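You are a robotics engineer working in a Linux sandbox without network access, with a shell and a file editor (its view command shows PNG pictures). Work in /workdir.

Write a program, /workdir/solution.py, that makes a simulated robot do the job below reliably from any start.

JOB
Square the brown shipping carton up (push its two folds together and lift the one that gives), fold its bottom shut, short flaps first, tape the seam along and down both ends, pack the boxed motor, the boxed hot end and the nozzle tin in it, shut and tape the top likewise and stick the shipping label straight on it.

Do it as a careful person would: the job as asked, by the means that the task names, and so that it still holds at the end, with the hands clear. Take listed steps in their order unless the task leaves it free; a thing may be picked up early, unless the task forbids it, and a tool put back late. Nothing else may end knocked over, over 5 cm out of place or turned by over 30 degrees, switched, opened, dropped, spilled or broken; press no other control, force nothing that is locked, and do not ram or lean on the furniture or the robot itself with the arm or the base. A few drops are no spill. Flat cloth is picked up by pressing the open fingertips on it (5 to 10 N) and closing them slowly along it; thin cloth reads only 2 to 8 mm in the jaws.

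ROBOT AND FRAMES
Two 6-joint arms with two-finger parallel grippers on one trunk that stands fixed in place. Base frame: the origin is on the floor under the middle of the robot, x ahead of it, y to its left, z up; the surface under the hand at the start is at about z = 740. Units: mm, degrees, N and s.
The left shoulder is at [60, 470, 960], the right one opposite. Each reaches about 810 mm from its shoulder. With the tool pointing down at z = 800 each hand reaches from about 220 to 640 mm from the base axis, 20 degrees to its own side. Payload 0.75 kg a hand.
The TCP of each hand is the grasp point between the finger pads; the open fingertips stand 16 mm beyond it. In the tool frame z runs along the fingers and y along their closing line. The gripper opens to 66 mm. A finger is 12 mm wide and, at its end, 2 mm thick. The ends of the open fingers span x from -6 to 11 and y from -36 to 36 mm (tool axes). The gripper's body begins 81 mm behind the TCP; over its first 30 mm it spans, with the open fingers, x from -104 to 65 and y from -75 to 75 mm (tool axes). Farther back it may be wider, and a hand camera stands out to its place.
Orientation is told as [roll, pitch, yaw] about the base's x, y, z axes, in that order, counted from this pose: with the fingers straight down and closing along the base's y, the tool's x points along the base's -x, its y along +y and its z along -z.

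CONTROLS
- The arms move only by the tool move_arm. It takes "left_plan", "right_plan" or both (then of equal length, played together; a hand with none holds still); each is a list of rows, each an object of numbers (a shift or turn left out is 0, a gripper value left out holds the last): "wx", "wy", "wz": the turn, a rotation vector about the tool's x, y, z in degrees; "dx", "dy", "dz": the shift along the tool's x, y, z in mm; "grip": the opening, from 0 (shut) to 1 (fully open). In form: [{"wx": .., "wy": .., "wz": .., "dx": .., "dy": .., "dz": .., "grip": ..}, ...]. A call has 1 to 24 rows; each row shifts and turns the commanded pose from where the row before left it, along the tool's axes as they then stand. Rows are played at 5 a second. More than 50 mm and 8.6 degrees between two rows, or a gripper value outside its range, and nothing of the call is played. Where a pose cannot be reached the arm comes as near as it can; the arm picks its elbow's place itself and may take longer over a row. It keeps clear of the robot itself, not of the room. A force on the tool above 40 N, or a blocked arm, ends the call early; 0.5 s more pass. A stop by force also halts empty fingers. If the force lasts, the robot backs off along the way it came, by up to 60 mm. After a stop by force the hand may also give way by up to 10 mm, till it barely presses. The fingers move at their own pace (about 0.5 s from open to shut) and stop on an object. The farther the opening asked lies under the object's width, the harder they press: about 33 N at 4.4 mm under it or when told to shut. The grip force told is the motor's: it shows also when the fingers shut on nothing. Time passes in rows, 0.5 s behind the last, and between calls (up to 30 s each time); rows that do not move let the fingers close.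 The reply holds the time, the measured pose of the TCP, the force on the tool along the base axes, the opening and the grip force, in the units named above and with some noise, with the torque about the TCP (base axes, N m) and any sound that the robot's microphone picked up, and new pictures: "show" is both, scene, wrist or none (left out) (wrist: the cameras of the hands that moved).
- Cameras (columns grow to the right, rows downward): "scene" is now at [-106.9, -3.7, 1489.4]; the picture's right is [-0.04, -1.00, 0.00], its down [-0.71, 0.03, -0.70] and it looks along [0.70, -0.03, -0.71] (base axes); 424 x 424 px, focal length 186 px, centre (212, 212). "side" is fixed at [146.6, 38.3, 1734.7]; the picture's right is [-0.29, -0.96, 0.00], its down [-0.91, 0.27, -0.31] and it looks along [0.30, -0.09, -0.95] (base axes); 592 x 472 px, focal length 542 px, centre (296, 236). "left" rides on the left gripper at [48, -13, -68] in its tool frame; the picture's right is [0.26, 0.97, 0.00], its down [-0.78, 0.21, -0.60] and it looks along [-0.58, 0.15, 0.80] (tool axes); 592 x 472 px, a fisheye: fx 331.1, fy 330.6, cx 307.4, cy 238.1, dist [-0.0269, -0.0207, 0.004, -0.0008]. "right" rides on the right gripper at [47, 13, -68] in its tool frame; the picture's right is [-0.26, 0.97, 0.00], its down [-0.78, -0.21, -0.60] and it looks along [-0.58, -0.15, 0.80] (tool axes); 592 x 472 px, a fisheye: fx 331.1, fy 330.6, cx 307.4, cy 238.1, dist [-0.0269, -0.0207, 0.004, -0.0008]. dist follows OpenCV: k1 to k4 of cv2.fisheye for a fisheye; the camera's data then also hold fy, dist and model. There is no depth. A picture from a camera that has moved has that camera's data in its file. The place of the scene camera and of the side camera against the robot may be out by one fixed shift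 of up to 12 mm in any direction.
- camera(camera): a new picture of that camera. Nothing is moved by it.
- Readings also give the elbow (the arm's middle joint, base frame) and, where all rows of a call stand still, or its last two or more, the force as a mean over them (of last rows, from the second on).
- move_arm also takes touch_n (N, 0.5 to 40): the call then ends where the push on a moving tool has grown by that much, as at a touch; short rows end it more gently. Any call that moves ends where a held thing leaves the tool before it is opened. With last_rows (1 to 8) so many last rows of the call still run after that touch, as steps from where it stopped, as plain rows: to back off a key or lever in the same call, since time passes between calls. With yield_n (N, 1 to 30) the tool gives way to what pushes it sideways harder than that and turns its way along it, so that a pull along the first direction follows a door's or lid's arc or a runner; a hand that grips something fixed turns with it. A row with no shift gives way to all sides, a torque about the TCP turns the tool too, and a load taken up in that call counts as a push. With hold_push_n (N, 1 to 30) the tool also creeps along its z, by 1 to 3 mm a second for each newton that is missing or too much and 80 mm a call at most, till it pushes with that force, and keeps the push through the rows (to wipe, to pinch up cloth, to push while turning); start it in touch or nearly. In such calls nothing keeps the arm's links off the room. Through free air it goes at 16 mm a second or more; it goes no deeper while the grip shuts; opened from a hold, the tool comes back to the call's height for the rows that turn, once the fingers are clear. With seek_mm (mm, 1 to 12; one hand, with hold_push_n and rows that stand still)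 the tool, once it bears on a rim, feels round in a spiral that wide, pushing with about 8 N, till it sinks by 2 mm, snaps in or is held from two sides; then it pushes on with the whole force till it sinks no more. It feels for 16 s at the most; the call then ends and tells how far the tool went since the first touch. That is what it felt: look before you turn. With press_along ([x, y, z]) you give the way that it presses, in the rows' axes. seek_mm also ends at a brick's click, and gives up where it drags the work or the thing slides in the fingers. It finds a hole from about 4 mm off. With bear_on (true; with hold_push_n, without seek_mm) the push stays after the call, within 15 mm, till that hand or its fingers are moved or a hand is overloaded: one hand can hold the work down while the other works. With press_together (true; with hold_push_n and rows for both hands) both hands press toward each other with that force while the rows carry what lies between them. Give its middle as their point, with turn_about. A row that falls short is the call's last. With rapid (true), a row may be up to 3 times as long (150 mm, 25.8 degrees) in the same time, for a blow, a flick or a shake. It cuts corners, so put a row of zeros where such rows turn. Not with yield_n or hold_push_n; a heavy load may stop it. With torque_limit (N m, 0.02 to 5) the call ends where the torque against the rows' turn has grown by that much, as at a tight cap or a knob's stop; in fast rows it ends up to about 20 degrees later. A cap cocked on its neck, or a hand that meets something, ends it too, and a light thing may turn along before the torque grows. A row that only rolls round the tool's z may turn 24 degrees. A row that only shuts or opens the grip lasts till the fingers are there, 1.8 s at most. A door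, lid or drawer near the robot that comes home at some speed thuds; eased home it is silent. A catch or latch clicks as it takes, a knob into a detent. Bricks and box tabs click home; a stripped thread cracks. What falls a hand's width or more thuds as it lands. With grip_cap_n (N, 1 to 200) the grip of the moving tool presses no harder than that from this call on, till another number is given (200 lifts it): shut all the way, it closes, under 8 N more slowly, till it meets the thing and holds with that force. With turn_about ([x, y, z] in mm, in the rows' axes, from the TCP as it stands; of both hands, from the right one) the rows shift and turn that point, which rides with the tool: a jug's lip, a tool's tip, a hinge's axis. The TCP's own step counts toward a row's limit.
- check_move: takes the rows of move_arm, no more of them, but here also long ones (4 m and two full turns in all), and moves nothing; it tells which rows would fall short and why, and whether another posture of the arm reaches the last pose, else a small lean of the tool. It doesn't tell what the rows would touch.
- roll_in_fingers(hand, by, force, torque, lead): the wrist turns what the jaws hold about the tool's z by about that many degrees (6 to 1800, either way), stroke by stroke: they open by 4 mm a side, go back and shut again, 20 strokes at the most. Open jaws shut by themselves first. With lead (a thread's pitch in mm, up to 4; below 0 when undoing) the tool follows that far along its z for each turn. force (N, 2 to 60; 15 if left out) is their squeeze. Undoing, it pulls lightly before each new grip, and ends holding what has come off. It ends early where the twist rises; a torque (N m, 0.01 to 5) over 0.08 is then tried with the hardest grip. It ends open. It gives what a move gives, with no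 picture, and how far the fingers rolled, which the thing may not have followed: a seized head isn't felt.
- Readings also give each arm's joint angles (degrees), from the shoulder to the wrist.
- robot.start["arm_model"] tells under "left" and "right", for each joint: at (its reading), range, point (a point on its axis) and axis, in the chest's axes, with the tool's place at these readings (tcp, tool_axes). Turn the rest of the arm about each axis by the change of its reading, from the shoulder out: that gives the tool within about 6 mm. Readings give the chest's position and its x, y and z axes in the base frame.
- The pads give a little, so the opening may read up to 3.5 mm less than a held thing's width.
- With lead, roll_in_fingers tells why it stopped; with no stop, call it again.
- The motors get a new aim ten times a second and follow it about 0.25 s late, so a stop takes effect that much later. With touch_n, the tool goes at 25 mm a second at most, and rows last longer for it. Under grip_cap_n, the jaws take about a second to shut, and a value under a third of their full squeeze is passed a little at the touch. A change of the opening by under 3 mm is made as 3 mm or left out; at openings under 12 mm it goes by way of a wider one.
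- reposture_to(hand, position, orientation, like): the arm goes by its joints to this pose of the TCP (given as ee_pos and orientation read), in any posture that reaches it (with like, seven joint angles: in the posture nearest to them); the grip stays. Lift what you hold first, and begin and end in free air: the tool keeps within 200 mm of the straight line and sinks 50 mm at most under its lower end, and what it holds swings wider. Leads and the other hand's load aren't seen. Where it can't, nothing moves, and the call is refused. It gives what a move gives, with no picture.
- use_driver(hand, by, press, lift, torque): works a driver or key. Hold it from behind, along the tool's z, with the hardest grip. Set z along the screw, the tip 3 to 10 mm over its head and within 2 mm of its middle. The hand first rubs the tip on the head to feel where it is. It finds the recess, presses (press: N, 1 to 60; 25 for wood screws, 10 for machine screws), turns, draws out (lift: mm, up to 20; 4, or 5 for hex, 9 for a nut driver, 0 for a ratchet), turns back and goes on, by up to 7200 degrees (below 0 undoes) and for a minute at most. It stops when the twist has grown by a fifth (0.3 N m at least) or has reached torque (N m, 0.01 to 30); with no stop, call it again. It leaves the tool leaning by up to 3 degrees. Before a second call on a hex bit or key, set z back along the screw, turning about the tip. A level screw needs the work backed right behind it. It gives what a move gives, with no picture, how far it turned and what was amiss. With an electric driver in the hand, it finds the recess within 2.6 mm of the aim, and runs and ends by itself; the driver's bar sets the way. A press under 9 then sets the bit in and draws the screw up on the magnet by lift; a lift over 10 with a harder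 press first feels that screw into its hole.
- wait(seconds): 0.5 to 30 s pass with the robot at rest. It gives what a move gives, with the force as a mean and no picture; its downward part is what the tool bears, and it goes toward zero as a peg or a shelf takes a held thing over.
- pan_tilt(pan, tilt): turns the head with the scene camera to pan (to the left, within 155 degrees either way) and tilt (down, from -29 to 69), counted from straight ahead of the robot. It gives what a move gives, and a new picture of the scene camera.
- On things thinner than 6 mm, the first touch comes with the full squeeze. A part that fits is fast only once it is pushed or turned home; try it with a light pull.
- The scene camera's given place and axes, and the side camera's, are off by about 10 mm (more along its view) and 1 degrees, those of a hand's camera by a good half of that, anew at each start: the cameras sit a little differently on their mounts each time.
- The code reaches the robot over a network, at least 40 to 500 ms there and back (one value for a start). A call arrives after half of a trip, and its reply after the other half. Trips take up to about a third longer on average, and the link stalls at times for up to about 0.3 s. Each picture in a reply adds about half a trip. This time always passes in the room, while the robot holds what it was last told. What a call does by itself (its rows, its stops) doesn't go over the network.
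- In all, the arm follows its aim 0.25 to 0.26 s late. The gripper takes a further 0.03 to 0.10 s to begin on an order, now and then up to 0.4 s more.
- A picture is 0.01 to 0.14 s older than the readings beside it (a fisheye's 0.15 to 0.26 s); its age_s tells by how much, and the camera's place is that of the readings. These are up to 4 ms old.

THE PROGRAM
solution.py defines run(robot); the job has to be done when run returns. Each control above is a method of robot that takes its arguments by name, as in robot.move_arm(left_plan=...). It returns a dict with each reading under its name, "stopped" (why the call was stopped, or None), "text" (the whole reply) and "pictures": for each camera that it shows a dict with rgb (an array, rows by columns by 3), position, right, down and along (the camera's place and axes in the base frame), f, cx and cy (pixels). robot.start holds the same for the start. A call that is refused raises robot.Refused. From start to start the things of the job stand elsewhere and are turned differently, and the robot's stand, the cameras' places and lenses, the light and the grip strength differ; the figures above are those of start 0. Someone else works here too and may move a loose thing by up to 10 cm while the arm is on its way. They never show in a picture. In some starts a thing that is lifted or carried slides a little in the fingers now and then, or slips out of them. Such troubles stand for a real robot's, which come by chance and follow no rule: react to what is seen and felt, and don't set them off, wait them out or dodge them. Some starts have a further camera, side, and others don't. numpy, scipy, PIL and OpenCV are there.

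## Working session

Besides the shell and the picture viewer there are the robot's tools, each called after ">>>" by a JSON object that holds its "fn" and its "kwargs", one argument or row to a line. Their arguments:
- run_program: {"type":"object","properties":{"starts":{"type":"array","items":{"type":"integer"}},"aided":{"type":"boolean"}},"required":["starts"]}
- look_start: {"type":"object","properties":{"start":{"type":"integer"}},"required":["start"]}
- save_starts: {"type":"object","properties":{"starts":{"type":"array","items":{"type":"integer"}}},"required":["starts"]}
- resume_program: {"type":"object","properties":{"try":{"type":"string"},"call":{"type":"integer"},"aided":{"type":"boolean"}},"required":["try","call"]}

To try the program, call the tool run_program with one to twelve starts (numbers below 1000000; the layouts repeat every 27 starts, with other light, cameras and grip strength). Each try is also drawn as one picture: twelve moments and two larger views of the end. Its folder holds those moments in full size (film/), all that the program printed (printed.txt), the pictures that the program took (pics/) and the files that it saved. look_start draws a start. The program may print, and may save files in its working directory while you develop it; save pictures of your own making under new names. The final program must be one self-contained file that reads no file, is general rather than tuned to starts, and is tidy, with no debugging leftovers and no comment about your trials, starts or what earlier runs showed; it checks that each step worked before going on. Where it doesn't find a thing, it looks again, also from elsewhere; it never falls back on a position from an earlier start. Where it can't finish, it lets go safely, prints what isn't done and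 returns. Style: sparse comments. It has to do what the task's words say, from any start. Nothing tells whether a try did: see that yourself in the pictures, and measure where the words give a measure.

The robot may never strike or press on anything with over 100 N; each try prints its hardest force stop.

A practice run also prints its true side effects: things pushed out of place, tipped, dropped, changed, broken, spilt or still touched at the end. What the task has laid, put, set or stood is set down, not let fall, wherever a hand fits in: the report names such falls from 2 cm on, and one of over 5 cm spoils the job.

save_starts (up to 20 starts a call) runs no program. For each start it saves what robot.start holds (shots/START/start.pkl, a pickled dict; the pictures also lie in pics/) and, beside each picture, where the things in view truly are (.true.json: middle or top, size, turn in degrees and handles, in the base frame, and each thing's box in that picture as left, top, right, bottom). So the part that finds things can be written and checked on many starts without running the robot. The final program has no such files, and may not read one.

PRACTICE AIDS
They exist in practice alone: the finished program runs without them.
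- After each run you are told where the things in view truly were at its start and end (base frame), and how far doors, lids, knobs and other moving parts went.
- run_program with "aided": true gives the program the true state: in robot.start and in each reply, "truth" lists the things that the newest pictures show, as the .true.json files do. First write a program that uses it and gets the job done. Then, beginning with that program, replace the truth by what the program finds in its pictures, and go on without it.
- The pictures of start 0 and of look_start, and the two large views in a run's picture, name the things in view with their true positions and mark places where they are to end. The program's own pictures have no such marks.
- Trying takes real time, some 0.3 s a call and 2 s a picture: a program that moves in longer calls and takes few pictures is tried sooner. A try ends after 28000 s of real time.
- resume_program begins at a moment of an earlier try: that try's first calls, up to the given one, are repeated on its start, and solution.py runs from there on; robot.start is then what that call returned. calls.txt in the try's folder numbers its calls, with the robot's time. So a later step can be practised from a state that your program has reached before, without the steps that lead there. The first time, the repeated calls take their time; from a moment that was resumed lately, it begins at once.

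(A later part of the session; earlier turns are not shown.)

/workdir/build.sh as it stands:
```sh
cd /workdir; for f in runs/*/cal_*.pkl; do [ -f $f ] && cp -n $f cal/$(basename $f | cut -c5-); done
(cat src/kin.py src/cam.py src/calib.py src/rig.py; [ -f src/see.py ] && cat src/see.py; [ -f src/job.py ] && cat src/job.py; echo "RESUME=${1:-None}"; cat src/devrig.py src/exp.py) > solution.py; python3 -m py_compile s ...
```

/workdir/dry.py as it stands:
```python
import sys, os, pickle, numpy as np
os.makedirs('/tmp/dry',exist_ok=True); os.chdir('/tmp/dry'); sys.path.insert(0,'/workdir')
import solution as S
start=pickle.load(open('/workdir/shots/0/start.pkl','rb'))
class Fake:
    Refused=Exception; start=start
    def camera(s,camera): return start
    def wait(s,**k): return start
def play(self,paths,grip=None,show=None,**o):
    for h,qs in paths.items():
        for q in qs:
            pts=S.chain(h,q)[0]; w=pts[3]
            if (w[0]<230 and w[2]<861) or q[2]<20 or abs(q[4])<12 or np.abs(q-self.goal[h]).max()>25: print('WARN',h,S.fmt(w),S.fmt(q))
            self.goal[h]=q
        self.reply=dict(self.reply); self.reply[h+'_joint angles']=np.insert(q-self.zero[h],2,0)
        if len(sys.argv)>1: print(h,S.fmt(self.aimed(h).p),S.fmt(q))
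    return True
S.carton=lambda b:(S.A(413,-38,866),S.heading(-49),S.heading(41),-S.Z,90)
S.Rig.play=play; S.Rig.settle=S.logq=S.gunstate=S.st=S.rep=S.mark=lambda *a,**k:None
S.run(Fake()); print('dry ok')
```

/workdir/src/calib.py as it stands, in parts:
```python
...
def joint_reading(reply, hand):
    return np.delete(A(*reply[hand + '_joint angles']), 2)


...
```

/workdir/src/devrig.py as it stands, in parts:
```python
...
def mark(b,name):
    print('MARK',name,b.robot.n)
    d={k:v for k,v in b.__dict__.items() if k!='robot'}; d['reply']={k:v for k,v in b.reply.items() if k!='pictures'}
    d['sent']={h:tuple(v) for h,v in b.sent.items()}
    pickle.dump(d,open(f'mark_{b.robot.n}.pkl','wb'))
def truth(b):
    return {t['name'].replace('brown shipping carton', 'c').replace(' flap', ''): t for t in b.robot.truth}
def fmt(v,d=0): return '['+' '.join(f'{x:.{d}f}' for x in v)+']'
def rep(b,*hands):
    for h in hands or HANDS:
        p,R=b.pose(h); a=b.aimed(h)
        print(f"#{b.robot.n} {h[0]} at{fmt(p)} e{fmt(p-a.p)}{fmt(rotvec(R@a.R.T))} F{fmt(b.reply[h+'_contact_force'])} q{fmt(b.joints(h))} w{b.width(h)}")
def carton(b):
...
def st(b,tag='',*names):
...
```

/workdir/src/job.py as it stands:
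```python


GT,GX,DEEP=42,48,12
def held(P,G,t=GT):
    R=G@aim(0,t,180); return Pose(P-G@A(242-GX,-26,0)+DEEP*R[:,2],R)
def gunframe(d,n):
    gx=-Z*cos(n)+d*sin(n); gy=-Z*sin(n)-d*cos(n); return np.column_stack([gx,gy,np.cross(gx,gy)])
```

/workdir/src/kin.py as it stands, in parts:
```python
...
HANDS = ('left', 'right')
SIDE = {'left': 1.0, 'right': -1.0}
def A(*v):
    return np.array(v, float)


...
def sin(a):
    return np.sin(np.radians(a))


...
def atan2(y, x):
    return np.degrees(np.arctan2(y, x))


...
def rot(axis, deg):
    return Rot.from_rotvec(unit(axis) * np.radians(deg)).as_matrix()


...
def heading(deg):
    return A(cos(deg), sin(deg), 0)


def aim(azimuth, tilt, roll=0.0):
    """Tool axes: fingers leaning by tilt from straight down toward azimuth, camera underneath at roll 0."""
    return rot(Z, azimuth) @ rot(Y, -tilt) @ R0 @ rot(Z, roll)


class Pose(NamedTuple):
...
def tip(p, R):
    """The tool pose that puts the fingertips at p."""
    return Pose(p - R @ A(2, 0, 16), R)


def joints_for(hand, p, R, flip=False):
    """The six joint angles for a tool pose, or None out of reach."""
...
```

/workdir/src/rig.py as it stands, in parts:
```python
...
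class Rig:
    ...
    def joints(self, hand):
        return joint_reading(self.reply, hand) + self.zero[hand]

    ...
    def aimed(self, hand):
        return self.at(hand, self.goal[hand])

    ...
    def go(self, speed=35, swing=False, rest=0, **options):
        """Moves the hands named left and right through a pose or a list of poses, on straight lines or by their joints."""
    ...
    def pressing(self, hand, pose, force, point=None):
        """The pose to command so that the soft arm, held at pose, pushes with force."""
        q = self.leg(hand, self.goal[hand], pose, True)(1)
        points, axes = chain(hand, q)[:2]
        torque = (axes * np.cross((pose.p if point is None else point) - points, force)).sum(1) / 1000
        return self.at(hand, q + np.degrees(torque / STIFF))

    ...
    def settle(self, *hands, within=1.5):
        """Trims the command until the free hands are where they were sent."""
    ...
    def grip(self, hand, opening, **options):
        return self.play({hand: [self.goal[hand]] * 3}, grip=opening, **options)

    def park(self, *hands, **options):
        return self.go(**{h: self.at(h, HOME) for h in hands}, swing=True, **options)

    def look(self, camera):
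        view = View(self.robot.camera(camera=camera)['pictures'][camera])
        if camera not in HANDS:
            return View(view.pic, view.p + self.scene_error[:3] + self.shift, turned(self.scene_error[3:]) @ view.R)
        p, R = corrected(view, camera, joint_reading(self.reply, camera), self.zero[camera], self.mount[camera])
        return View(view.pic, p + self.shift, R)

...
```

```bash
cd /workdir; cat > src/exp.py <<'E'
def exp(b):
    c,l,w,h,a=carton(b); az=atan2(l[1],l[0])
    if az>-60: az=-88; c=A(390,6,0)
    l=heading(az); w=np.cross(Z,l)
    def grasp(hand,c,az,phi,gap=0,f=0):
        l=heading(az); k=-SIDE[hand]; P=c+k*(114+gap)*l
        return b.pressing(hand,tip(P,rot(l,phi)@aim(az+90+90*k,83)),-k*f*l,P)
    def both(*a,**o): b.go(**{h:[grasp(h,*x) for x in a] for h in HANDS},**o)
    c=c-30*w; c[2]=860; b.grip('right',0)
    both((c,az,0,12),(c,az,0,0,6),speed=12); rep(b)
    e=A(425,15,848.5)
    both((c+30*Z,az,0,0,6),speed=12); st(b); both(*[(c+(e-c)*t+(30+25*sin(t*180))*Z,az+(-90-az)*t,-90*t,0,6) for t in (.25,.5,.75,1)],speed=20); rep(b); b.look('scene'); st(b)
    both((e,-90,-90,0,6),speed=10); st(b); rep(b); both((e,-90,-90,20),speed=10); both((e+130*Z,-90,-60,35)); b.park('right'); b.look('scene'); st(b)
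    mark(b,'lying')
    c,l,w,h,a=carton(b); az=atan2(l[1],l[0]); 
    if az>-60: az=-90; c=A(430,10,0)
    l=heading(az); v=np.cross(Z,l); c[2]=895
    k=Pose(c-106*v-30*l,aim(az+62,88,90))
    b.go(left=k-50*k.R[:,2]+100*Z,swing=True,grip=.6); b.go(left=k-50*k.R[:,2]); b.settle('left'); b.go(left=k,speed=12); b.grip('left',0); st(b); rep(b,'left')
    e=A(410,-45,740+179.5-20)+77*heading(45)-30*heading(-45)
    b.go(left=[k+25*Z]+[Pose(k.p+(e-k.p)*t+(25+50*sin(180*t))*Z,rot(Z,(-45-az)*t)@rot(l,-90*t)@k.R) for t in (.25,.5,.75,1)],speed=15); st(b)
    b.go(left=b.aimed('left')-25*Z,speed=8); b.look('scene'); st(b); rep(b,'left'); mark(b,'upright')
    b.grip('left',.4); b.go(left=b.aimed('left')+70*Z); b.park('left',grip=1); b.look('scene'); st(b)
E
sh build.sh "('073_start0',321)"; python3 dry.py
```

```text
dry ok
```

>>> {"fn": "resume_program", "kwargs": {
  "try": "073_start0",
  "call": 321,
  "aided": true
}}

```text
start 0: the program ran to its end; ended at 692 s after 27 calls; force stops 0; side effects: none; picture: runs/074_start0/film.png
truly, at the start (base frame, mm): brown shipping carton middle [442.0, 99.0, 742.0], turned -83.0 degrees; boxed motor middle [524.0, 314.0, 775.0], turned -95.0 degrees; brown shipping carton inside top [398.0, 94.0, 818.0], turned -83.0 degrees; boxed hot end middle [433.0, 330.0, 769.0], turned -104.0 degrees; nozzle tin middle [344.0, 342.0, 766.0], turned -100.0 degrees; shipping label middle [396.0, -428.0, 829.0], turned -93.0 degrees; brown shipping carton back bottom flap middle [373.0, -61.0, 751.0], turned to 0.0 degrees (shut 90.0, open 0.0); brown shipping carton back wall middle [461.0, -50.0, 751.0], turned to 178.0 degrees (shut 90.0, open 0.0); brown shipping carton front bottom flap middle [354.0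, 88.0, 742.0], turned to 0.0 degrees (shut 90.0, open 0.0); brown shipping carton left bottom flap middle [354.0, 123.0, 748.0], turned to 0.0 degrees (shut 90.0, open 0.0); brown shipping carton back top flap middle [550.0, -38.0, 751.0], turned to 0.0 degrees (shut 90.0, open 0.0); red tape gun middle [466.0, -283.0, 783.0], turned -1.0 degrees; order board middle [435.0, 330.0, 747.0], turned -100.0 degrees; brown shipping carton left wall middle [438.0, 134.0, 748.0], turned to 2.0 degrees (shut 90.0, open 0.0); brown shipping carton front top flap middle [531.0, 110.0, 742.0], turned to 0.0 degrees (shut 90.0, open 0.0); brown shipping carton left top flap middle [522.0, 145.0, 748.0], turned to 0.0 degrees (shut 90.0, open 0.0)
truly, at the end (base frame, mm): brown shipping carton middle [458.0, -15.0, 895.0], turned -88.0 degrees; boxed motor middle [524.0, 314.0, 775.0], turned -95.0 degrees; boxed hot end middle [433.0, 330.0, 769.0], turned -104.0 degrees; nozzle tin middle [344.0, 342.0, 766.0], turned -100.0 degrees; shipping label middle [511.0, -32.0, 849.0], turned 89.0 degrees; label feeder middle [421.0, -429.0, 791.0], turned -93.0 degrees; packing tool board middle [464.0, -364.0, 747.0], turned -93.0 degrees; order board middle [435.0, 330.0, 747.0], turned -100.0 degrees; red tape gun middle [470.0, -284.0, 783.0], turned -2.0 degrees; brown shipping carton right top flap middle [377.0, -133.0, 819.0], turned to 0.7 degrees (shut 90.0, open 0.0); brown shipping carton right wall middle [462.0, -130.0, 818.0], turned to 87.4 degrees (shut 90.0, open 0.0); brown shipping carton left top flap middle [368.0, 90.0, 818.0], turned to -0.0 degrees (shut 90.0, open 0.0); brown shipping carton left wall middle [453.0, 93.0, 818.0], turned to 87.4 degrees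 (shut 90.0, open 0.0); grey work t-shirt middle [522.0, 633.0, 784.0], its own corners (two of the hem, then the upper outer ends) [[428.0, 625.0, 743.0], [532.0, 651.0, 742.0], [441.0, 504.0, 752.0], [453.0, 692.0, 741.0]], the middle of its top edge [632.0, 601.0, 745.0], 12% lying open; brown shipping carton front top flap middle [369.0, -19.0, 895.0], turned to 1.0 degrees (shut 90.0, open 0.0); brown shipping carton right bottom flap middle [508.0, -90.0, 817.0], turned to 89.9 degrees (shut 90.0, open 0.0)
truly, parts that move: brown shipping carton back bottom flap turns from 90 (shut) to 0 (open) degrees: 0 at the start, 0 to 90.3 on the way, 90.2 at the end; brown shipping carton back wall turns from 90 (shut) to 0 (open) degrees: 178 at the start, 92.6 to 178 on the way, 92.6 at the end; brown shipping carton front bottom flap turns from 90 (shut) to 0 (open) degrees: 0 at the start, 0 to 90.2 on the way, 90.1 at the end; brown shipping carton left bottom flap turns from 90 (shut) to 0 (open) degrees: 0 at the start, 0 to 90 on the way, 89.9 at the end; brown shipping carton back top flap turns from 90 (shut) to 0 (open) degrees: 0 at the start, 0 to 1.4 on the way, 1.3 at the end; brown shipping carton left wall turns from 90 (shut) to 0 (open) degrees: 2 at the start, 2 to 87.4 on the way, 87.4 at the end; brown shipping carton front top flap turns from 90 (shut) to 0 (open) degrees: 0 at the start, 0 to 4.5 on the way, 1 at the end; brown shipping carton left top flap turns from 90 (shut) to 0 (open) degrees: 0 at the start, -0.7 to 0 on the way, -0 at the end
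#323 l at[355 134 869] e[12 11 3][-1 0 2] F[-4 15 1] q[25 34 126 114 75 -161] w66.1
#323 r at[366 -125 870] e[16 -13 4][1 -0 -3] F[-6 -14 4] q[25 35 121 110 75 -158] w0.0
 T  bb=90 fb=90 lb=90 rb=90 a=87 c[391 1 894] l-86/0 hz-1.00
#326 l at[429 145 885] e[14 17 6][-1 -0 2] F[-6 11 4] q[18 43 103 99 85 -58] w66.1
#326 r at[431 -115 888] e[18 -17 8][1 -0 -3] F[-8 -12 4] q[22 44 101 103 82 -56] w0.0
 T  bb=90 fb=90 lb=90 rb=90 a=87 c[428 10 856] l-90/-2 hz-0.01
 T  bb=90 fb=90 lb=90 rb=90 a=87 c[430 10 827] l-91/-2 hz-0.01
#328 l at[431 146 856] e[16 18 6][-1 -0 3] F[-6 12 3] q[18 48 102 100 85 -61] w66.1
#328 r at[433 -114 858] e[20 -17 9][1 -0 -3] F[-7 -12 5] q[22 49 99 103 83 -59] w0.0
 T  bb=90 fb=90 lb=90 rb=90 a=87 c[419 9 818] l-90/-0 hz-0.00
MARK lying 332
 T  bb=90 fb=90 lb=90 rb=90 a=87 c[458 -18 818] l-88/-0 hz0.00
#340 l at[313 36 911] e[0 -2 16][-1 -1 -0] F[-3 4 3] q[77 32 120 -127 72 69] w0.0
 T  bb=90 fb=90 lb=90 rb=90 a=87 c[458 -18 818] l-88/-0 hz0.00
 T  bb=90 fb=90 lb=90 rb=90 a=87 c[458 -18 818] l-88/-0 hz0.00
#344 l at[442 28 917] e[-1 -3 17][-2 -0 2] F[1 -1 3] q[49 30 78 -0 42 6] w0.0
MARK upright 344
 T  rb=90 a=87 c[458 -18 818] l-88/-0 hz0.00
MARK end 348
```

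```bash
cd /workdir; cp src/exp.py src/exp_flip.py; cat > src/exp.py <<'E'
def exp(b):
    c,l,w,h,a=carton(b); az=atan2(l[1],l[0]); 
    if az>-60: az=-90; c=A(430,10,0)
    l=heading(az); v=np.cross(Z,l); c[2]=895
    k=Pose(c-106*v-30*l,aim(az+62,88,90))
    def say(): rep(b,'left'); print('   miss',fmt(b.goal['left']-b.joints('left'),2),'way',fmt(b.way['left']),'cmd-read',fmt(joints_for('left',*b.sent['left'])-joint_reading(b.reply,'left'),2)); st(b)
    b.go(left=k-50*k.R[:,2]+100*Z,swing=True,grip=.6); say(); print(b.reply['text'][:300]); b.go(left=k-50*k.R[:,2]); say(); print(b.reply['text'][:300]); b.grip('left',.6); say()
    b.go(left=k,speed=12); say(); b.grip('left',0); say()
E
sh build.sh "('074_start0',332)"
```

```text
(no output)
```

>>> {"fn": "resume_program", "kwargs": {
  "try": "074_start0",
  "call": 332,
  "aided": true
}}

```text
start 0: the program ran to its end; ended at 673 s after 6 calls; force stops 0; side effects: none; picture: runs/075_start0/film.png
truly, at the start (base frame, mm): brown shipping carton middle [442.0, 99.0, 742.0], turned -83.0 degrees; boxed motor middle [524.0, 314.0, 775.0], turned -95.0 degrees; brown shipping carton inside top [398.0, 94.0, 818.0], turned -83.0 degrees; boxed hot end middle [433.0, 330.0, 769.0], turned -104.0 degrees; nozzle tin middle [344.0, 342.0, 766.0], turned -100.0 degrees; shipping label middle [396.0, -428.0, 829.0], turned -93.0 degrees; brown shipping carton back bottom flap middle [373.0, -61.0, 751.0], turned to 0.0 degrees (shut 90.0, open 0.0); brown shipping carton back wall middle [461.0, -50.0, 751.0], turned to 178.0 degrees (shut 90.0, open 0.0); brown shipping carton front bottom flap middle [354.0, 88.0, 742.0], turned to 0.0 degrees (shut 90.0, open 0.0); brown shipping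 carton left bottom flap middle [354.0, 123.0, 748.0], turned to 0.0 degrees (shut 90.0, open 0.0); brown shipping carton back top flap middle [550.0, -38.0, 751.0], turned to 0.0 degrees (shut 90.0, open 0.0); red tape gun middle [466.0, -283.0, 783.0], turned -1.0 degrees; order board middle [435.0, 330.0, 747.0], turned -100.0 degrees; brown shipping carton left wall middle [438.0, 134.0, 748.0], turned to 2.0 degrees (shut 90.0, open 0.0); brown shipping carton front top flap middle [531.0, 110.0, 742.0], turned to 0.0 degrees (shut 90.0, open 0.0); brown shipping carton left top flap middle [522.0, 145.0, 748.0], turned to 0.0 degrees (shut 90.0, open 0.0)
truly, at the end (base frame, mm): brown shipping carton middle [458.0, -14.0, 895.0], turned -88.0 degrees; boxed motor middle [524.0, 314.0, 775.0], turned -95.0 degrees; boxed hot end middle [433.0, 330.0, 769.0], turned -104.0 degrees; nozzle tin middle [344.0, 342.0, 766.0], turned -100.0 degrees; shipping label middle [511.0, -31.0, 849.0], turned 89.0 degrees; brown shipping carton front top flap middle [369.0, -17.0, 895.0], turned to 1.1 degrees (shut 90.0, open 0.0); brown shipping carton left top flap middle [370.0, 92.0, 818.0], turned to -0.1 degrees (shut 90.0, open 0.0); brown shipping carton left wall middle [454.0, 95.0, 818.0], turned to 87.4 degrees (shut 90.0, open 0.0); brown shipping carton back top flap middle [370.0, -23.0, 743.0], turned to 1.3 degrees (shut 90.0, open 0.0); brown shipping carton right top flap middle [377.0, -131.0, 819.0], turned to 0.7 degrees (shut 90.0, open 0.0); brown shipping carton front bottom flap middle [509.0, -12.0, 857.0], turned to 90.2 degrees (shut 90.0, open 0.0); brown shipping carton left bottom flap middle [503.0, 58.0, 820.0], turned to 89.9 degrees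 (shut 90.0, open 0.0); brown shipping carton back wall middle [458.0, -20.0, 742.0], turned to 92.6 degrees (shut 90.0, open 0.0); brown shipping carton right wall middle [462.0, -129.0, 818.0], turned to 87.4 degrees (shut 90.0, open 0.0); brown shipping carton back bottom flap middle [509.0, -19.0, 780.0], turned to 90.2 degrees (shut 90.0, open 0.0); brown shipping carton right bottom flap middle [508.0, -89.0, 817.0], turned to 89.9 degrees (shut 90.0, open 0.0)
truly, parts that move: brown shipping carton back bottom flap turns from 90 (shut) to 0 (open) degrees: 0 at the start, 0 to 90.2 on the way, 90.2 at the end; brown shipping carton back wall turns from 90 (shut) to 0 (open) degrees: 178 at the start, 92.6 to 178 on the way, 92.6 at the end; brown shipping carton front bottom flap turns from 90 (shut) to 0 (open) degrees: 0 at the start, 0 to 90.2 on the way, 90.2 at the end; brown shipping carton left bottom flap turns from 90 (shut) to 0 (open) degrees: 0 at the start, 0 to 89.9 on the way, 89.9 at the end; brown shipping carton back top flap turns from 90 (shut) to 0 (open) degrees: 0 at the start, 0 to 1.4 on the way, 1.3 at the end; brown shipping carton left wall turns from 90 (shut) to 0 (open) degrees: 2 at the start, 2 to 87.4 on the way, 87.4 at the end; brown shipping carton front top flap turns from 90 (shut) to 0 (open) degrees: 0 at the start, 0 to 5.1 on the way, 1.1 at the end; brown shipping carton left top flap turns from 90 (shut) to 0 (open) degrees: 0 at the start, -0.6 to 0 on the way, -0.1 at the end
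#334 l at[268 64 1001] e[-0 3 4][-1 -1 0] F[1 -8 -5] q[84 12 128 -116 69 55] w40.0
   miss [-0.09 0.46 -0.55 0.34 -1.03 -0.49] way [1 -1 1 -1 -1 1] cmd-read [0.06 -0.72 -0.18 -0.28 -0.74 -0.19]
 T  bb=90 fb=90 lb=90 rb=90 a=87 c[417 6 818] l-88/-0 hz0.00
clock: 668.2
left_ee_pos: [256.5, 56.1, 991.9]
left_orientation: [85.6, -2.7, -120.4]
left_contact_force: [1.1, -7.5, -4.6]
left_ft_torque: [0.0, 0.0, 0.09]
left_gripper_width: 40.0
left_grip_force: 0.0
left_joint angles: [85.4, 12.7, 0.0, 128.1, -115.9, 65.0, 57.8]
left_elbow: [70.0, 346.9, 1240.0]
#335 l at[268 60 912] e[-0 -1 15][-1 -1 -0] F[-1 6 5] q[84 29 127 -121 76 70] w39.7
   miss [0.01 2.03 -0.29 0.26 -0.31 1.07] way [1 1 -1 -1 1 1] cmd-read [0.16 1.91 -0.88 -0.23 0.56 1.37]
 T  bb=90 fb=90 ft=4 lb=90 rb=90 a=87 c[416 6 819] l-88/-0 hz-0.01
clock: 669.3
left_ee_pos: [257.9, 55.0, 901.9]
left_orientation: [85.4, -2.6, -120.0]
left_contact_force: [-0.8, 6.3, 5.4]
left_ft_torque: [0.1, 0.23, -0.01]
left_gripper_width: 39.7
left_grip_force: 0.0
left_joint angles: [85.3, 29.0, 0.0, 127.8, -121.0, 72.7, 72.8]
left_elbow: [76.1, 273.0, 1194.0
#336 l at[268 60 912] e[-0 -1 15][-1 -1 -0] F[-1 6 5] q[84 29 127 -121 76 70] w39.7
   miss [0.01 1.93 -0.19 0.36 -0.31 1.07] way [1 1 -1 -1 1 1] cmd-read [0.16 1.81 -0.78 -0.13 0.56 1.37]
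 T  bb=90 fb=90 ft=4 lb=90 rb=90 a=87 c[416 6 819] l-88/-0 hz-0.01
#337 l at[311 37 912] e[-1 -1 17][-1 -1 -0] F[-3 6 5] q[78 31 121 -126 72 68] w39.7
   miss [-0.19 2.24 -0.48 0.07 -0.16 1.14] way [-1 1 -1 -1 -1 -1] cmd-read [-0.34 2.07 -1.08 -0.43 0.21 0.84]
 T  bb=90 fb=90 ft=5 lb=90 rb=90 a=87 c[458 -17 818] l-88/-0 hz0.00
#338 l at[312 37 908] e[-0 -1 13][-0 -1 -0] F[-2 4 4] q[77 32 121 -127 72 68] w0.0
   miss [0.01 1.74 -0.38 0.37 -0.06 1.04] way [-1 1 -1 -1 -1 -1] cmd-read [-0.14 1.57 -0.98 -0.13 0.31 0.74]
 T  bb=90 fb=90 lb=90 rb=90 a=87 c[458 -17 818] l-88/-0 hz0.00
MARK end 338
```

```bash
cd /workdir; cat src/cam.py src/calib.py dev.py; python3 - <<'E'
from PIL import Image
import glob
o=Image.new('RGB',(1560,880))
for i,s in enumerate((0,1,2,3,4,5,7,9,12,16,20,25)):
    im=Image.open(glob.glob(f'shots/{s}/pics/*scene.png')[0]).convert('RGB')
    o.paste(im.crop((80,160,340,270)).resize((520,220),Image.LANCZOS),(520*(i%3),220*(i//3)))
o.save('v/a.jpg',quality=88)
E
```

```text
class View:
    """A picture with its lens and its place."""

    def __init__(self, pic, position=None, axes=None):
        self.pic = pic
        self.rgb = np.asarray(pic['rgb'])
        self.p = np.array(pic['position'], float) if position is None else position
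        self.R = frame(pic['along'], np.array(pic['right'], float)) if axes is None else axes
        self.f = A(pic['f'], pic.get('fy', pic['f']))
        self.c = A(pic['cx'], pic['cy']) - 0.5
        self.dist = pic.get('dist')

    def bend(self, t):
        k, s = self.dist, t * t
        return t * (1 + s * (k[0] + s * (k[1] + s * (k[2] + s * k[3]))))

    def lens(self, q):
        if self.dist is None:
            return q[..., :2] / np.maximum(q[..., 2:], 1e-3) * self.f + self.c
        r = np.hypot(q[..., 0], q[..., 1]) + 1e-9
        return q[..., :2] * (self.bend(np.minimum(np.arctan2(r, q[..., 2]), 1.5)) / r)[..., None] * self.f + self.c

    def unlens(self, px):
        n = (np.asarray(px, float) - self.c) / self.f
        r = np.hypot(n[..., 0], n[..., 1]) + 1e-9
        t = np.arctan(r)
        if self.dist is not None:
            for _ in range(15):
                t = t + r - self.bend(t)
        return np.concatenate([n * (np.sin(t) / r)[..., None], np.cos(t)[..., None]], -1)

    def project(self, P):
        return self.lens((np.asarray(P, float) - self.p) @ self.R)

    def on_level(self, px, z):
        d = self.unlens(px) @ self.R.T
        return self.p + d * (z - self.p[2]) / d[..., 2:]

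    def sample(self, P, image=None):
        px = self.project(P).astype(np.float32)
        return cv2.remap(self.rgb if image is None else image, px[..., 0], px[..., 1], cv2.INTER_LINEAR)


# ---------------------------------------------------------------- self-calibration

SHEETS = ((A(200, -650, 765), X, Y, 600, 1400), (A(690, -280, 700), unit(A(92, 0, 133)), Y, 420, 560))


def joint_reading(reply, hand):
    return np.delete(A(*reply[hand + '_joint angles']), 2)


def corrected(view, hand, q, zero, mount):
    """Place and axes of a hand camera, given the joints' zero errors and the mount's error."""
    p0, R0_ = chain(hand, q)[2:]
    p1, R1 = chain(hand, q + zero)[2:]
    return p1 + R1 @ (R0_.T @ (view.p - p0) + mount[:3]), R1 @ turned(mount[3:]) @ R0_.T @ view.R


def open_view(images):
    """Where a hand camera sees past its own fingers."""
    bright = np.percentile([cv2.GaussianBlur(i.max(2), (0, 0), 0.7) for i in images], 80, axis=0)
    return (bright > 0.5 * np.percentile(bright, 70)).astype(np.uint8) * 255


def features(view, mask):
    """Keypoints of a picture laid flat on the bench and on a slope behind it."""
    sift = cv2.SIFT_create(contrastThreshold=0.012, edgeThreshold=8, enable_precise_upscale=True)
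    grey, found = cv2.cvtColor(view.rgb, cv2.COLOR_RGB2GRAY), []
    for origin, a, b, rows, cols in SHEETS:
        P = origin + np.arange(rows)[:, None, None] * a + np.arange(cols)[:, None] * b
        flat, rays = view.sample(P, grey), units(P - view.p)
        seen = (view.sample(P, mask) > 250) & (rays @ view.R[:, 2] > 0.3) & (np.abs(rays @ np.cross(a, b)) > 0.35)
        room = cv2.distanceTransform(seen.astype(np.uint8), cv2.DIST_L2, 3)
        keys = {k.pt: k for k in sift.detect(flat) if 2.5 < k.size < 20 and room[int(k.pt[1]), int(k.pt[0])] > 1.5 * k.size + 5}
        keys = sorted(keys.values(), key=lambda k: -k.response)[:400]
        if len(keys) < 5:
            found.append(None)
            continue
        for k in keys:
            k.angle = 0
        keys, words = sift.compute(flat, keys)
        places = origin + np.array([k.pt for k in keys]) @ np.array([b, a])
        found.append((places, units(places - view.p) @ view.R, np.sqrt(words / (words.sum(1, keepdims=True) + 1e-9))))
    return found


def matches(found):
    """Rows of: two pictures' numbers and the rays on which they see the same point."""
    rows = []
    for a, b in itertools.combinations(range(len(found)), 2):
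        for F, G in zip(found[a], found[b]):
            if F is None or G is None:
                continue
            like = F[2] @ G[2].T * (cdist(F[0], G[0]) < 140)
            j, top = like.argmax(1), np.sort(like, 1)
            ok = (like.argmax(0)[j] == np.arange(len(j))) & (1 - top[:, -1] < 0.55 * (1 - top[:, -2])) & (top[:, -1] > 0.9)
            if ok.sum() >= 5:
                rows.append(np.column_stack([np.tile([a, b], (ok.sum(), 1)), F[1][ok], G[1][j[ok]]])[:60])
    return np.vstack(rows) if rows else np.zeros((0, 8))


def finger_tips(view, mask, p, R):
    """The camera's rays to the corners of the two open fingertips."""
    tips = []
    for side in (-1, 1):
        ys, xs = np.meshgrid(np.arange(27, 38, 0.1) * side, np.arange(-10, 20, 0.1))
        P = p + np.stack([xs, ys, 0 * xs + 16], -1) @ R.T
        lead = np.where(view.sample(P, mask) < 128, xs - 0.7 * side * ys, -99)
        tips.append(P[lead >= lead.max() - 0.4].mean(0))
    return units(np.array(tips) - view.p) @ view.R


def calibrate(shots, scene, masks):
    """Joint zeros, camera mounts and the scene camera's error that make all pictures agree."""
    found = [features(view, masks[hand]) for hand, _, view in shots]
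    rows = matches(found + [features(scene, np.full(scene.rgb.shape[:2], 255, np.uint8))])
    a, b = rows[:, :2].T.astype(int)
    last = {hand: (q, view) for hand, q, view in shots}

    def split(x):
        return dict(zip(HANDS, x[:24].reshape(2, 2, 6)))

    def misses(x):
        arms = split(x)
        poses = [corrected(view, hand, q, *arms[hand]) for hand, q, view in shots]
        p, R = map(np.array, zip(*poses, (scene.p + x[24:27], turned(x[27:]) @ scene.R)))
        da, db = np.einsum('nij,nj->ni', R[a], rows[:, 2:5]), np.einsum('nij,nj->ni', R[b], rows[:, 5:])
        na, nb = np.cross(da, p[b] - p[a]), np.cross(db, p[b] - p[a])
        out = [331 * (na * db).sum(1) / np.sqrt((na * na + nb * nb).sum(1) + 400)]
        for hand, (q, view) in last.items():
            eye, axes = corrected(view, hand, q, *arms[hand])
            tcp, tool = chain(hand, q + arms[hand][0])[2:]
            eye, d = (eye - tcp) @ tool, tips[hand] @ axes.T @ tool
            out.append((eye + d * (16 - eye[2]) / d[:, 2:])[:, :2].ravel() - A(6.8, -33.5, 6.8, 33.5))
        return np.concatenate(out)

    spread = A(*[2, 1, 1, 3, 3, 3, 6, 6, 6, 1.5, 1.5, 1.5] * 2, 15, 15, 15, 1.5, 1.5, 1.5)
    x = np.zeros(30)
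    for scale in (30, 30, 15, 15, 8, 8, 4, 4, 2, 2, 1, 1, 1, 0.7, 0.7, 0.7):
        tips = {hand: finger_tips(View(view.pic, *corrected(view, hand, q, *split(x)[hand])), masks[hand],
                                  *chain(hand, q + split(x)[hand][0])[2:]) for hand, (q, view) in last.items()}
        r = misses(x)
        weight = 1 / (3 * scale * (1 + (r / scale) ** 2))
        weight[-8:] = 3 if scale < 3 else 0
        J = np.column_stack([(misses(x + 1e-3 * e) - r) * 1e3 * weight for e in np.eye(30)])
        x = x - np.linalg.solve(J.T @ J + np.diag(spread ** -2), J.T @ (r * weight) + x / spread ** 2)
    return split(x), x[24:], int((np.abs(r) < 1).sum())
import json, glob, pickle, os, sys
exec(open('/workdir/src/kin.py').read()); exec(open('/workdir/src/cam.py').read())
np.set_printoptions(precision=1,suppress=True,linewidth=160)
def loadpic(f):
    d=json.load(open(f[:-4]+'.json')); d['rgb']=cv2.imread(f)[...,::-1].copy(); return d
def top(v,x0,x1,y0,y1,z,s=1.0,grid=50):
    xs=np.arange(x1,x0,-1/s); ys=np.arange(y1,y0,-1/s)
    P=np.stack([*np.meshgrid(xs,ys,indexing='ij'),np.full((len(xs),len(ys)),z)],-1)
    im=v.sample(P)[...,::-1].copy()
    if grid:
        for x in range(int(np.ceil(x0/grid))*grid,int(x1),grid):
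            cv2.putText(im,str(x),(0,int((x1-x)*s)),0,.4,(255,255,0),1)
            for y in range(int(np.ceil(y0/grid))*grid,int(y1),grid):
                cv2.drawMarker(im,(int((y1-y)*s),int((x1-x)*s)),(255,255,0),0,5,1)
                cv2.putText(im,str(y),(int((y1-y)*s),10),0,.4,(255,255,0),1)
    return im
def true_of(i):
    T={}
    for f in glob.glob(f'/workdir/shots/{i}/pics/*.true.json'):
        for t in json.load(open(f))['things']: T[t['name'].replace('brown shipping carton', 'c').replace(' flap', '')]=t
    return T
```

View /workdir/v/a.jpg

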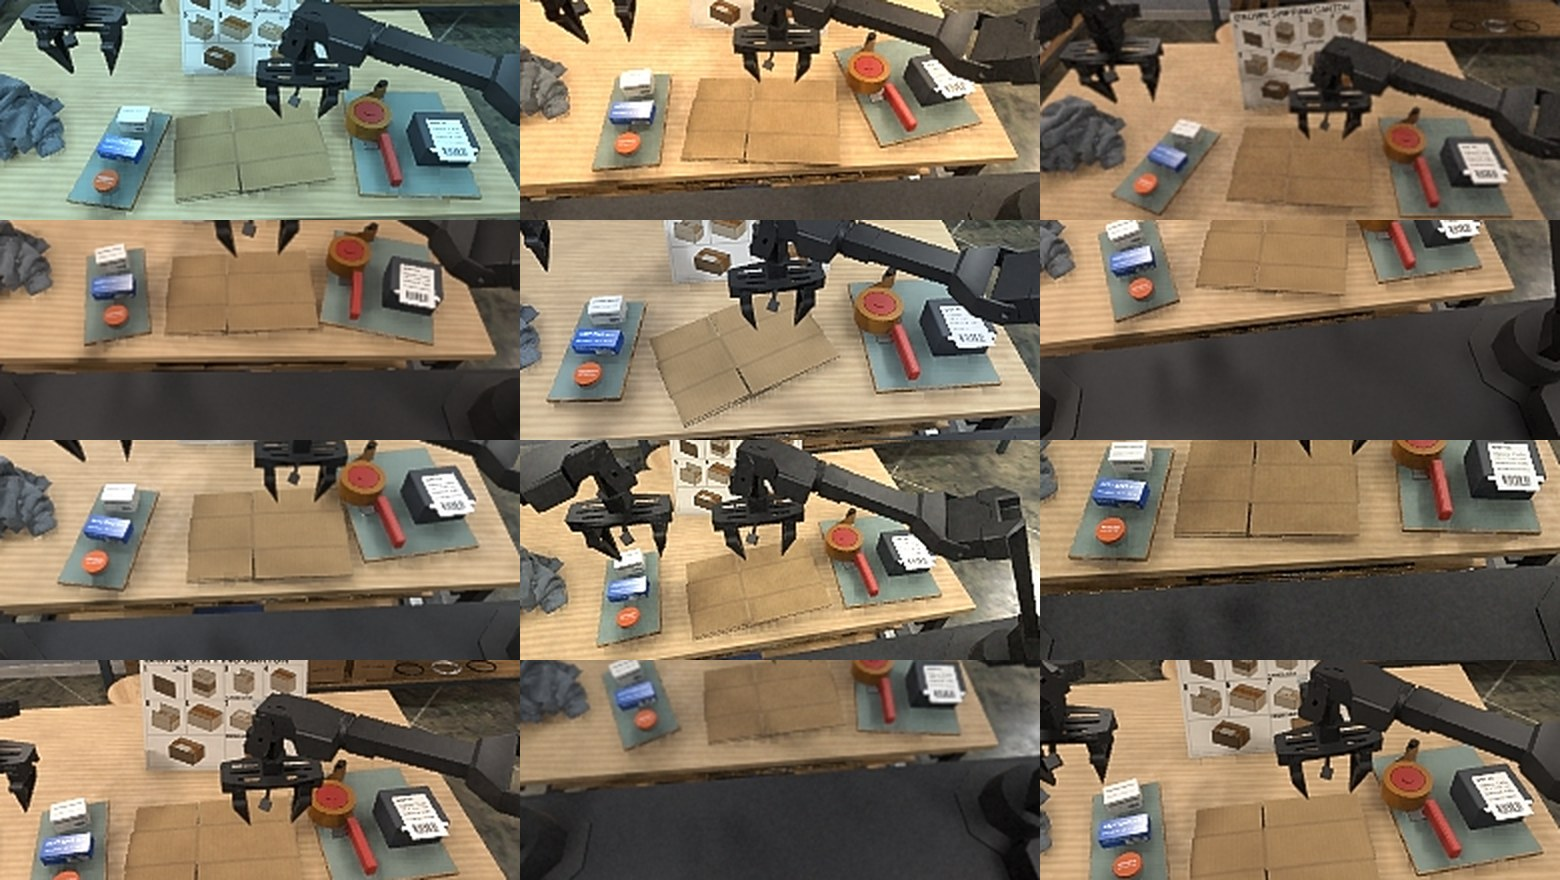

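```bash
cd /workdir
cat src/exp_fold.py; cat src/exp_gun.py; cat src/exp_label.py; for r in 064 066 067 068; do echo "--- $r"; sed -n '/^def exp/,$p' runs/${r}_start0/solution.py; done; cat runs/066_start0/printed.txt | cut -c1-130
```

```text
def run(robot):
    b=dev(robot); b.look('scene')
    c,l,w,h,a=carton(b); az=atan2(l[1],l[0]); l=heading(az); w=np.cross(Z,l); c[2]=912.5
    def poke(k,f,dz=0,r=42): return tip(c+k*110*l+r*(Z*cos(f)-k*l*sin(f))+15*w+dz*Z,rot(w,k*max(0,150-f)/4)@aim(az+90,15))
    def both(fs,dz,**o): b.go(right=[poke(1,f,dz) for f in fs],left=[poke(-1,f,dz) for f in fs],**o)
    both([55],70,swing=True); both([55],10); both([70,85,100,115,130],-5,speed=8); st(b)
    for f in (150,170,185,200):
        both([f],0,speed=8); st(b,f); rep(b)
    both([150,120,90],0); both([55],70); b.park(*HANDS); st(b)
    mark(b,'short')
    c,l,w,h,a=carton(b); az=atan2(l[1],l[0]); l=heading(az); w=np.cross(Z,l); c[2]=916
    def side(k,f,dz=0,r=62):
        n=-k*w
        return tip(c+3*Z+k*75*w+r*(Z*cos(f)+n*sin(f))-5*(n*cos(f)-Z*sin(f))+dz*Z-k*f/12*l,aim(az+(150 if k<0 else -40),45,180))
    b.go(right=side(-1,-20,60),left=side(1,-20,60),swing=True); b.go(right=side(-1,-20),left=side(1,-20))
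    for f in (10,30,50,70,90,105):
        b.go(left=[side(1,f-10),side(1,f)],right=[side(-1,f-10),side(-1,f)],speed=8); st(b,f)
    rep(b); b.reply=b.robot.wait(seconds=30); rep(b); st(b)
    mark(b,'long')
    b.go(right=side(-1,90,80),left=side(1,90,80)); st(b); b.look('scene')
    for t in (10,): b.robot.wait(seconds=t); st(b)
GT,GX,DEEP=42,48,12
def held(P,G,t=GT):
    R=G@aim(0,t,180); return Pose(P-G@A(242-GX,-26,0)+DEEP*R[:,2],R)
def gunframe(d,n):
    gx=-Z*cos(n)+d*sin(n); gy=-Z*sin(n)-d*cos(n); return np.column_stack([gx,gy,np.cross(gx,gy)])
def exp(b):
    b.look('scene')
    b.go(**{h:b.aimed(h)+95*Z for h in HANDS}); b.park(*HANDS,grip=.72); b.look('scene')
    g=truth(b).get('red tape gun',dict(yaw=-1,handles=[[372,-298,783]])); G=rot(Z,g['yaw']); P=A(*g['handles'][0])+G@A(242,-26,0)
    take=held(P,G)
    b.go(right=take+130*Z,swing=True); b.go(right=take+30*Z); b.settle('right'); b.go(right=take,speed=10); b.settle('right'); rep(b,'right'); gunstate(b)
    b.grip('right',0); rep(b,'right'); gunstate(b)
    b.go(right=take+40*Z,speed=8); rep(b,'right'); gunstate(b)
    b.go(right=take+280*Z,speed=20); rep(b,'right'); gunstate(b)
    c,l,w,h,a=carton(b); az=atan2(l[1],l[0]); l=heading(az); w=np.cross(Z,l); c[2]=919.5; d=-l
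    b.go(right=held(c-230*d-20*Z,gunframe(d,0),50.5),swing=True,speed=25); rep(b,'right'); gunstate(b)
    mark(b,'gun')
    hold=tip(c+50*d,aim(az,35))
    b.go(left=hold+90*Z,swing=True); b.go(left=hold+50*Z); b.settle('left'); logq(b)
    for z in (30,15,0,-10,-20,-30):
        b.go(left=hold+z*Z,speed=6); rep(b,'left'); st(b,z); logq(b)
    b.go(right=held(c-150*d-55*Z,gunframe(d,0),50.5),speed=15); b.settle('right'); rep(b,'right'); gunstate(b)
    b.look('left'); b.look('side'); b.look('right'); b.look('scene')
def exp(b):
    N='shipping label'
    c,l,w,h,a=carton(b); az=atan2(l[1],l[0]); l=heading(az); w=np.cross(Z,l); c[2]=919.5
    L=A(396,-428,829); u=heading(-3); v=np.cross(Z,u)
    k=Pose(L-53*u-30*v+1*Z,aim(52,80,90))
    b.go(right=k,speed=10); b.settle('right'); rep(b,'right'); st(b,'',N); b.grip('right',0); rep(b,'right'); st(b,'',N); b.look('right')
    b.go(right=k-15*u+5*Z,speed=5); rep(b,'right'); st(b,'',N)
    b.go(right=k-25*u+50*Z,speed=8); rep(b,'right'); st(b,'',N); b.look('right'); b.look('side')
    mark(b,'label')
    put=k.about(L,rot(Z,az+3))+(c-30*w-L)
    b.go(right=[k+170*Z,put+60*Z],swing=True,speed=25); b.settle('right'); st(b,'',N); b.look('right')
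    mark(b,'over')
    for z in (30,20,10): b.go(right=put+z*Z,speed=5); rep(b,'right'); st(b,z,N)
    b.look('right'); b.look('side')
--- 064
def exp(b):
    c,l,w,h,a=carton(b); az=atan2(l[1],l[0]); l=heading(az); w=np.cross(Z,l); c[2]=919.5; d=-l
    def g(s,z,n): return held(c+s*d+z*Z+4*w,gunframe(d,n),49)
    for s in (-108,-92,-76,-60):
        b.go(right=g(s,-30,8),speed=8); rep(b,'right'); st(b,s); logq(b); gunstate(b)
        b.go(right=[g(-135,-30,8),g(-165,15,8)],speed=15); b.look('side'); logq(b)
        b.go(right=g(-135,-30,8),speed=15)
--- 066
def exp(b):
    c,l,w,h,a=carton(b); az=atan2(l[1],l[0]); l=heading(az); w=np.cross(Z,l); c[2]=919.5; d=-l; t=49
    def g(s,z,n,fs=0,fz=0,y=4): P=c+s*d+z*Z+y*w; return b.pressing('right',held(P,gunframe(d,n),t),fs*d-fz*Z,P)
    def to(*a,pic=0):
        k=held(A(0,0,0),np.eye(3),t); roller=-k.p@k.R
        b.go(right=[g(*x) for x in a],speed=10); p,R=b.pose('right'); print(a[-1],fmt(np.array([d,w,Z])@(p+R@roller-c),1),fmt(b.force('right')),b.width('right'))
        if pic: b.look('side'); b.look('scene'); st(b)
    to((95,30,0),(95,12.5,0,0,16)); t=25; to((95,12.5,0,0,16)); gunstate(b)
    to((65,12.5,0,0,10)); to((65,25,0),(35,25,0),(35,12.5,0,0,10)); to((35,25,0),(-40,25,0,0,0,22),(-40,12.5,0,0,10,22),(-20,12.5,0,0,10,22))
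    to((-20,35,0),(-130,35,20),pic=1); gunstate(b)
    to((100,30,0),(150,20,-15),(150,-10,-35))
    for f in (0,3,5.5): to((126,-10,-55,-f))
    to((126,-55,-55,-5.5)); gunstate(b); st(b)
    to((126,-55,-55),(155,-55,-20),(150,40,0),(-130,40,20),pic=1)
--- 067
def exp(b):
    c,l,w,h,a=carton(b); az=atan2(l[1],l[0]); l=heading(az); w=np.cross(Z,l); c[2]=919.5; d=-l; t=22
    def g(s,z,n,y=4): return held(c+s*d+z*Z+y*w,gunframe(d,n),t)
    rep(b,'right')
    b.go(right=[g(160,-70,-50),g(160,-50,-10)]); b.look('side'); b.go(right=[g(160,-40,0,-110),g(100,20,0,-150),g(-230,20,0,-170)]); b.go(left=b.pose('left')+60*Z,grip=1); b.look('side')
    b.go(left=tip(c+175*d,aim(az,35)),swing=True); b.look('left')
    b.look('scene'); st(b)
--- 068
def exp(b):
    G=rot(Z,-1); take=held(A(372,-298,783)+G@A(242,-26,0),G)
    b.go(right=b.aimed('right')+A(130,-150,0))
    b.go(right=take+280*Z,swing=True,speed=25); b.go(right=take+50*Z); b.settle('right'); b.look('scene'); gunstate(b)
    b.go(right=take+1*Z,speed=8); rep(b,'right'); st(b,'','red tape gun'); b.grip('right',.7); b.go(right=take+150*Z,left=b.pose('left')+100*Z); b.park(*HANDS); b.look('scene'); st(b,'','red tape gun')
    mark(b,'free')
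    L=A(396,-428,829); u=heading(-3); v=np.cross(Z,u)
    k=Pose(L-48*u-30*v,aim(52,80,90)); back=k-70*k.R[:,2]
    b.go(right=back+100*Z,swing=True,grip=.35); b.go(right=back); b.settle('right'); rep(b,'right'); b.look('right'); b.look('side')
(95, 12.5, 0, 0, 16) [84.7 0.5 12.6] [5 6 20] 22.0
(95, 12.5, 0, 0, 16) [87.3 -5.7 4.9] [3 7 10] 22.0
 gun h [-46.6 -7.1 -23.2] t 21.2 skew 1.1
(65, 12.5, 0, 0, 10) [66.8 -4.1 3.6] [5 10 2] 22.0
(35, 12.5, 0, 0, 10) [29.3 -1.6 4.5] [3 5 9] 22.0
(-20, 12.5, 0, 0, 10, 22) [-28.3 14.3 5.4] [-4 -7 1] 21.8
(-130, 35, 20) [-135.0 1.0 36.9] [-10 -3 -7] 21.8
 T  bb=90 fb=90 lb=90 rb=90 a=87 c[415 -37 866] l-49/-0 hz-1.00
 gun h [-44.6 -6.3 -29.0] t 22.2 skew 0.9
(150, -10, -35) [155.8 4.4 -5.7] [-2 -18 -8] 21.8
(126, -10, -55, 0) [131.6 4.8 -6.4] [-1 -21 -6] 21.8
(126, -10, -55, -3) [121.2 6.6 -4.4] [-1 6 -1] 21.8
(126, -10, -55, -5.5) [112.8 6.9 -5.6] [-3 8 -1] 22.6
(126, -55, -55, -5.5) [109.2 7.4 -46.0] [-4 6 0] 22.9
 gun h [-41.0 -9.1 -21.0] t 22.9 skew 5.7
 T  bb=90 fb=90 lb=90 rb=90 a=87 c[414 -38 866] l-49/-0 hz-1.00
STOP 251 stopped in row 9 (right hand): the force on the tool passed its limit at 40 N (t
(-130, 40, 20) [129.4 -0.7 -89.1] [-0 -16 -5] 22.9
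 T  bb=90 fb=90 lb=90 rb=90 a=87 c[414 -38 866] l-49/-0 hz-1.00
MARK end 253
```

```bash
cd /workdir && cat > src/see.py <<'E'


def vantage(hand, target, far, tilt):
    """A pose from which the hand's camera sees the target past the fingers."""
    azimuth = atan2(target[1] - 470 * SIDE[hand], target[0] - 60)
    R = aim(azimuth, tilt)
    return Pose(target - far * aim(azimuth, tilt + 17)[:, 2] - R @ A(47, -13 * SIDE[hand], -68), R)
E
cat > src/exp.py <<'E'
def exp(b):
    D={'truth':truth(b),'masks':b.masks}
    def shot(k,cam): v=b.look(cam); D[k]=(v.pic,v.p,v.R); D['truth'].update(truth(b))
    shot('park','scene')
    b.go(**{h:vantage(h,A(430,0,800),400,22) for h in HANDS},swing=True,rest=2,grip=1)
    for c in ('left','right','scene'): shot(c,c)
    b.go(left=vantage('left',A(440,330,780),300,0),right=vantage('right',A(460,-290,790),300,0),swing=True,rest=2); shot('goods','left'); shot('gun','right')
    b.go(right=vantage('right',A(410,-425,829),230,0),swing=True,rest=2); shot('label','right')
    pickle.dump(D,open('data.pkl','wb'))
    print(b.zero,b.scene_error)
E
sh build.sh; python3 - <<'E'
exec(open('src/kin.py').read()); exec(open('src/see.py').read())
for h,t,f,k in (('left',A(430,0,800),400,22),('left',A(440,330,780),300,0),('right',A(410,-425,829),230,0)): print(vantage(h,t,f,k).p.round(),joints_for(h,*vantage(h,t,f,k)).round())
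E
ls cal
```

```text
[ 327.  152. 1065.] [50. -3. 96.  1. 66. -2.]
[406. 356. 999.] [18.  2. 99. -0. 79. -2.]
[ 392. -440.  981.] [  5.  -3. 109.   0.  74.  -2.]
1859_452.pkl
```

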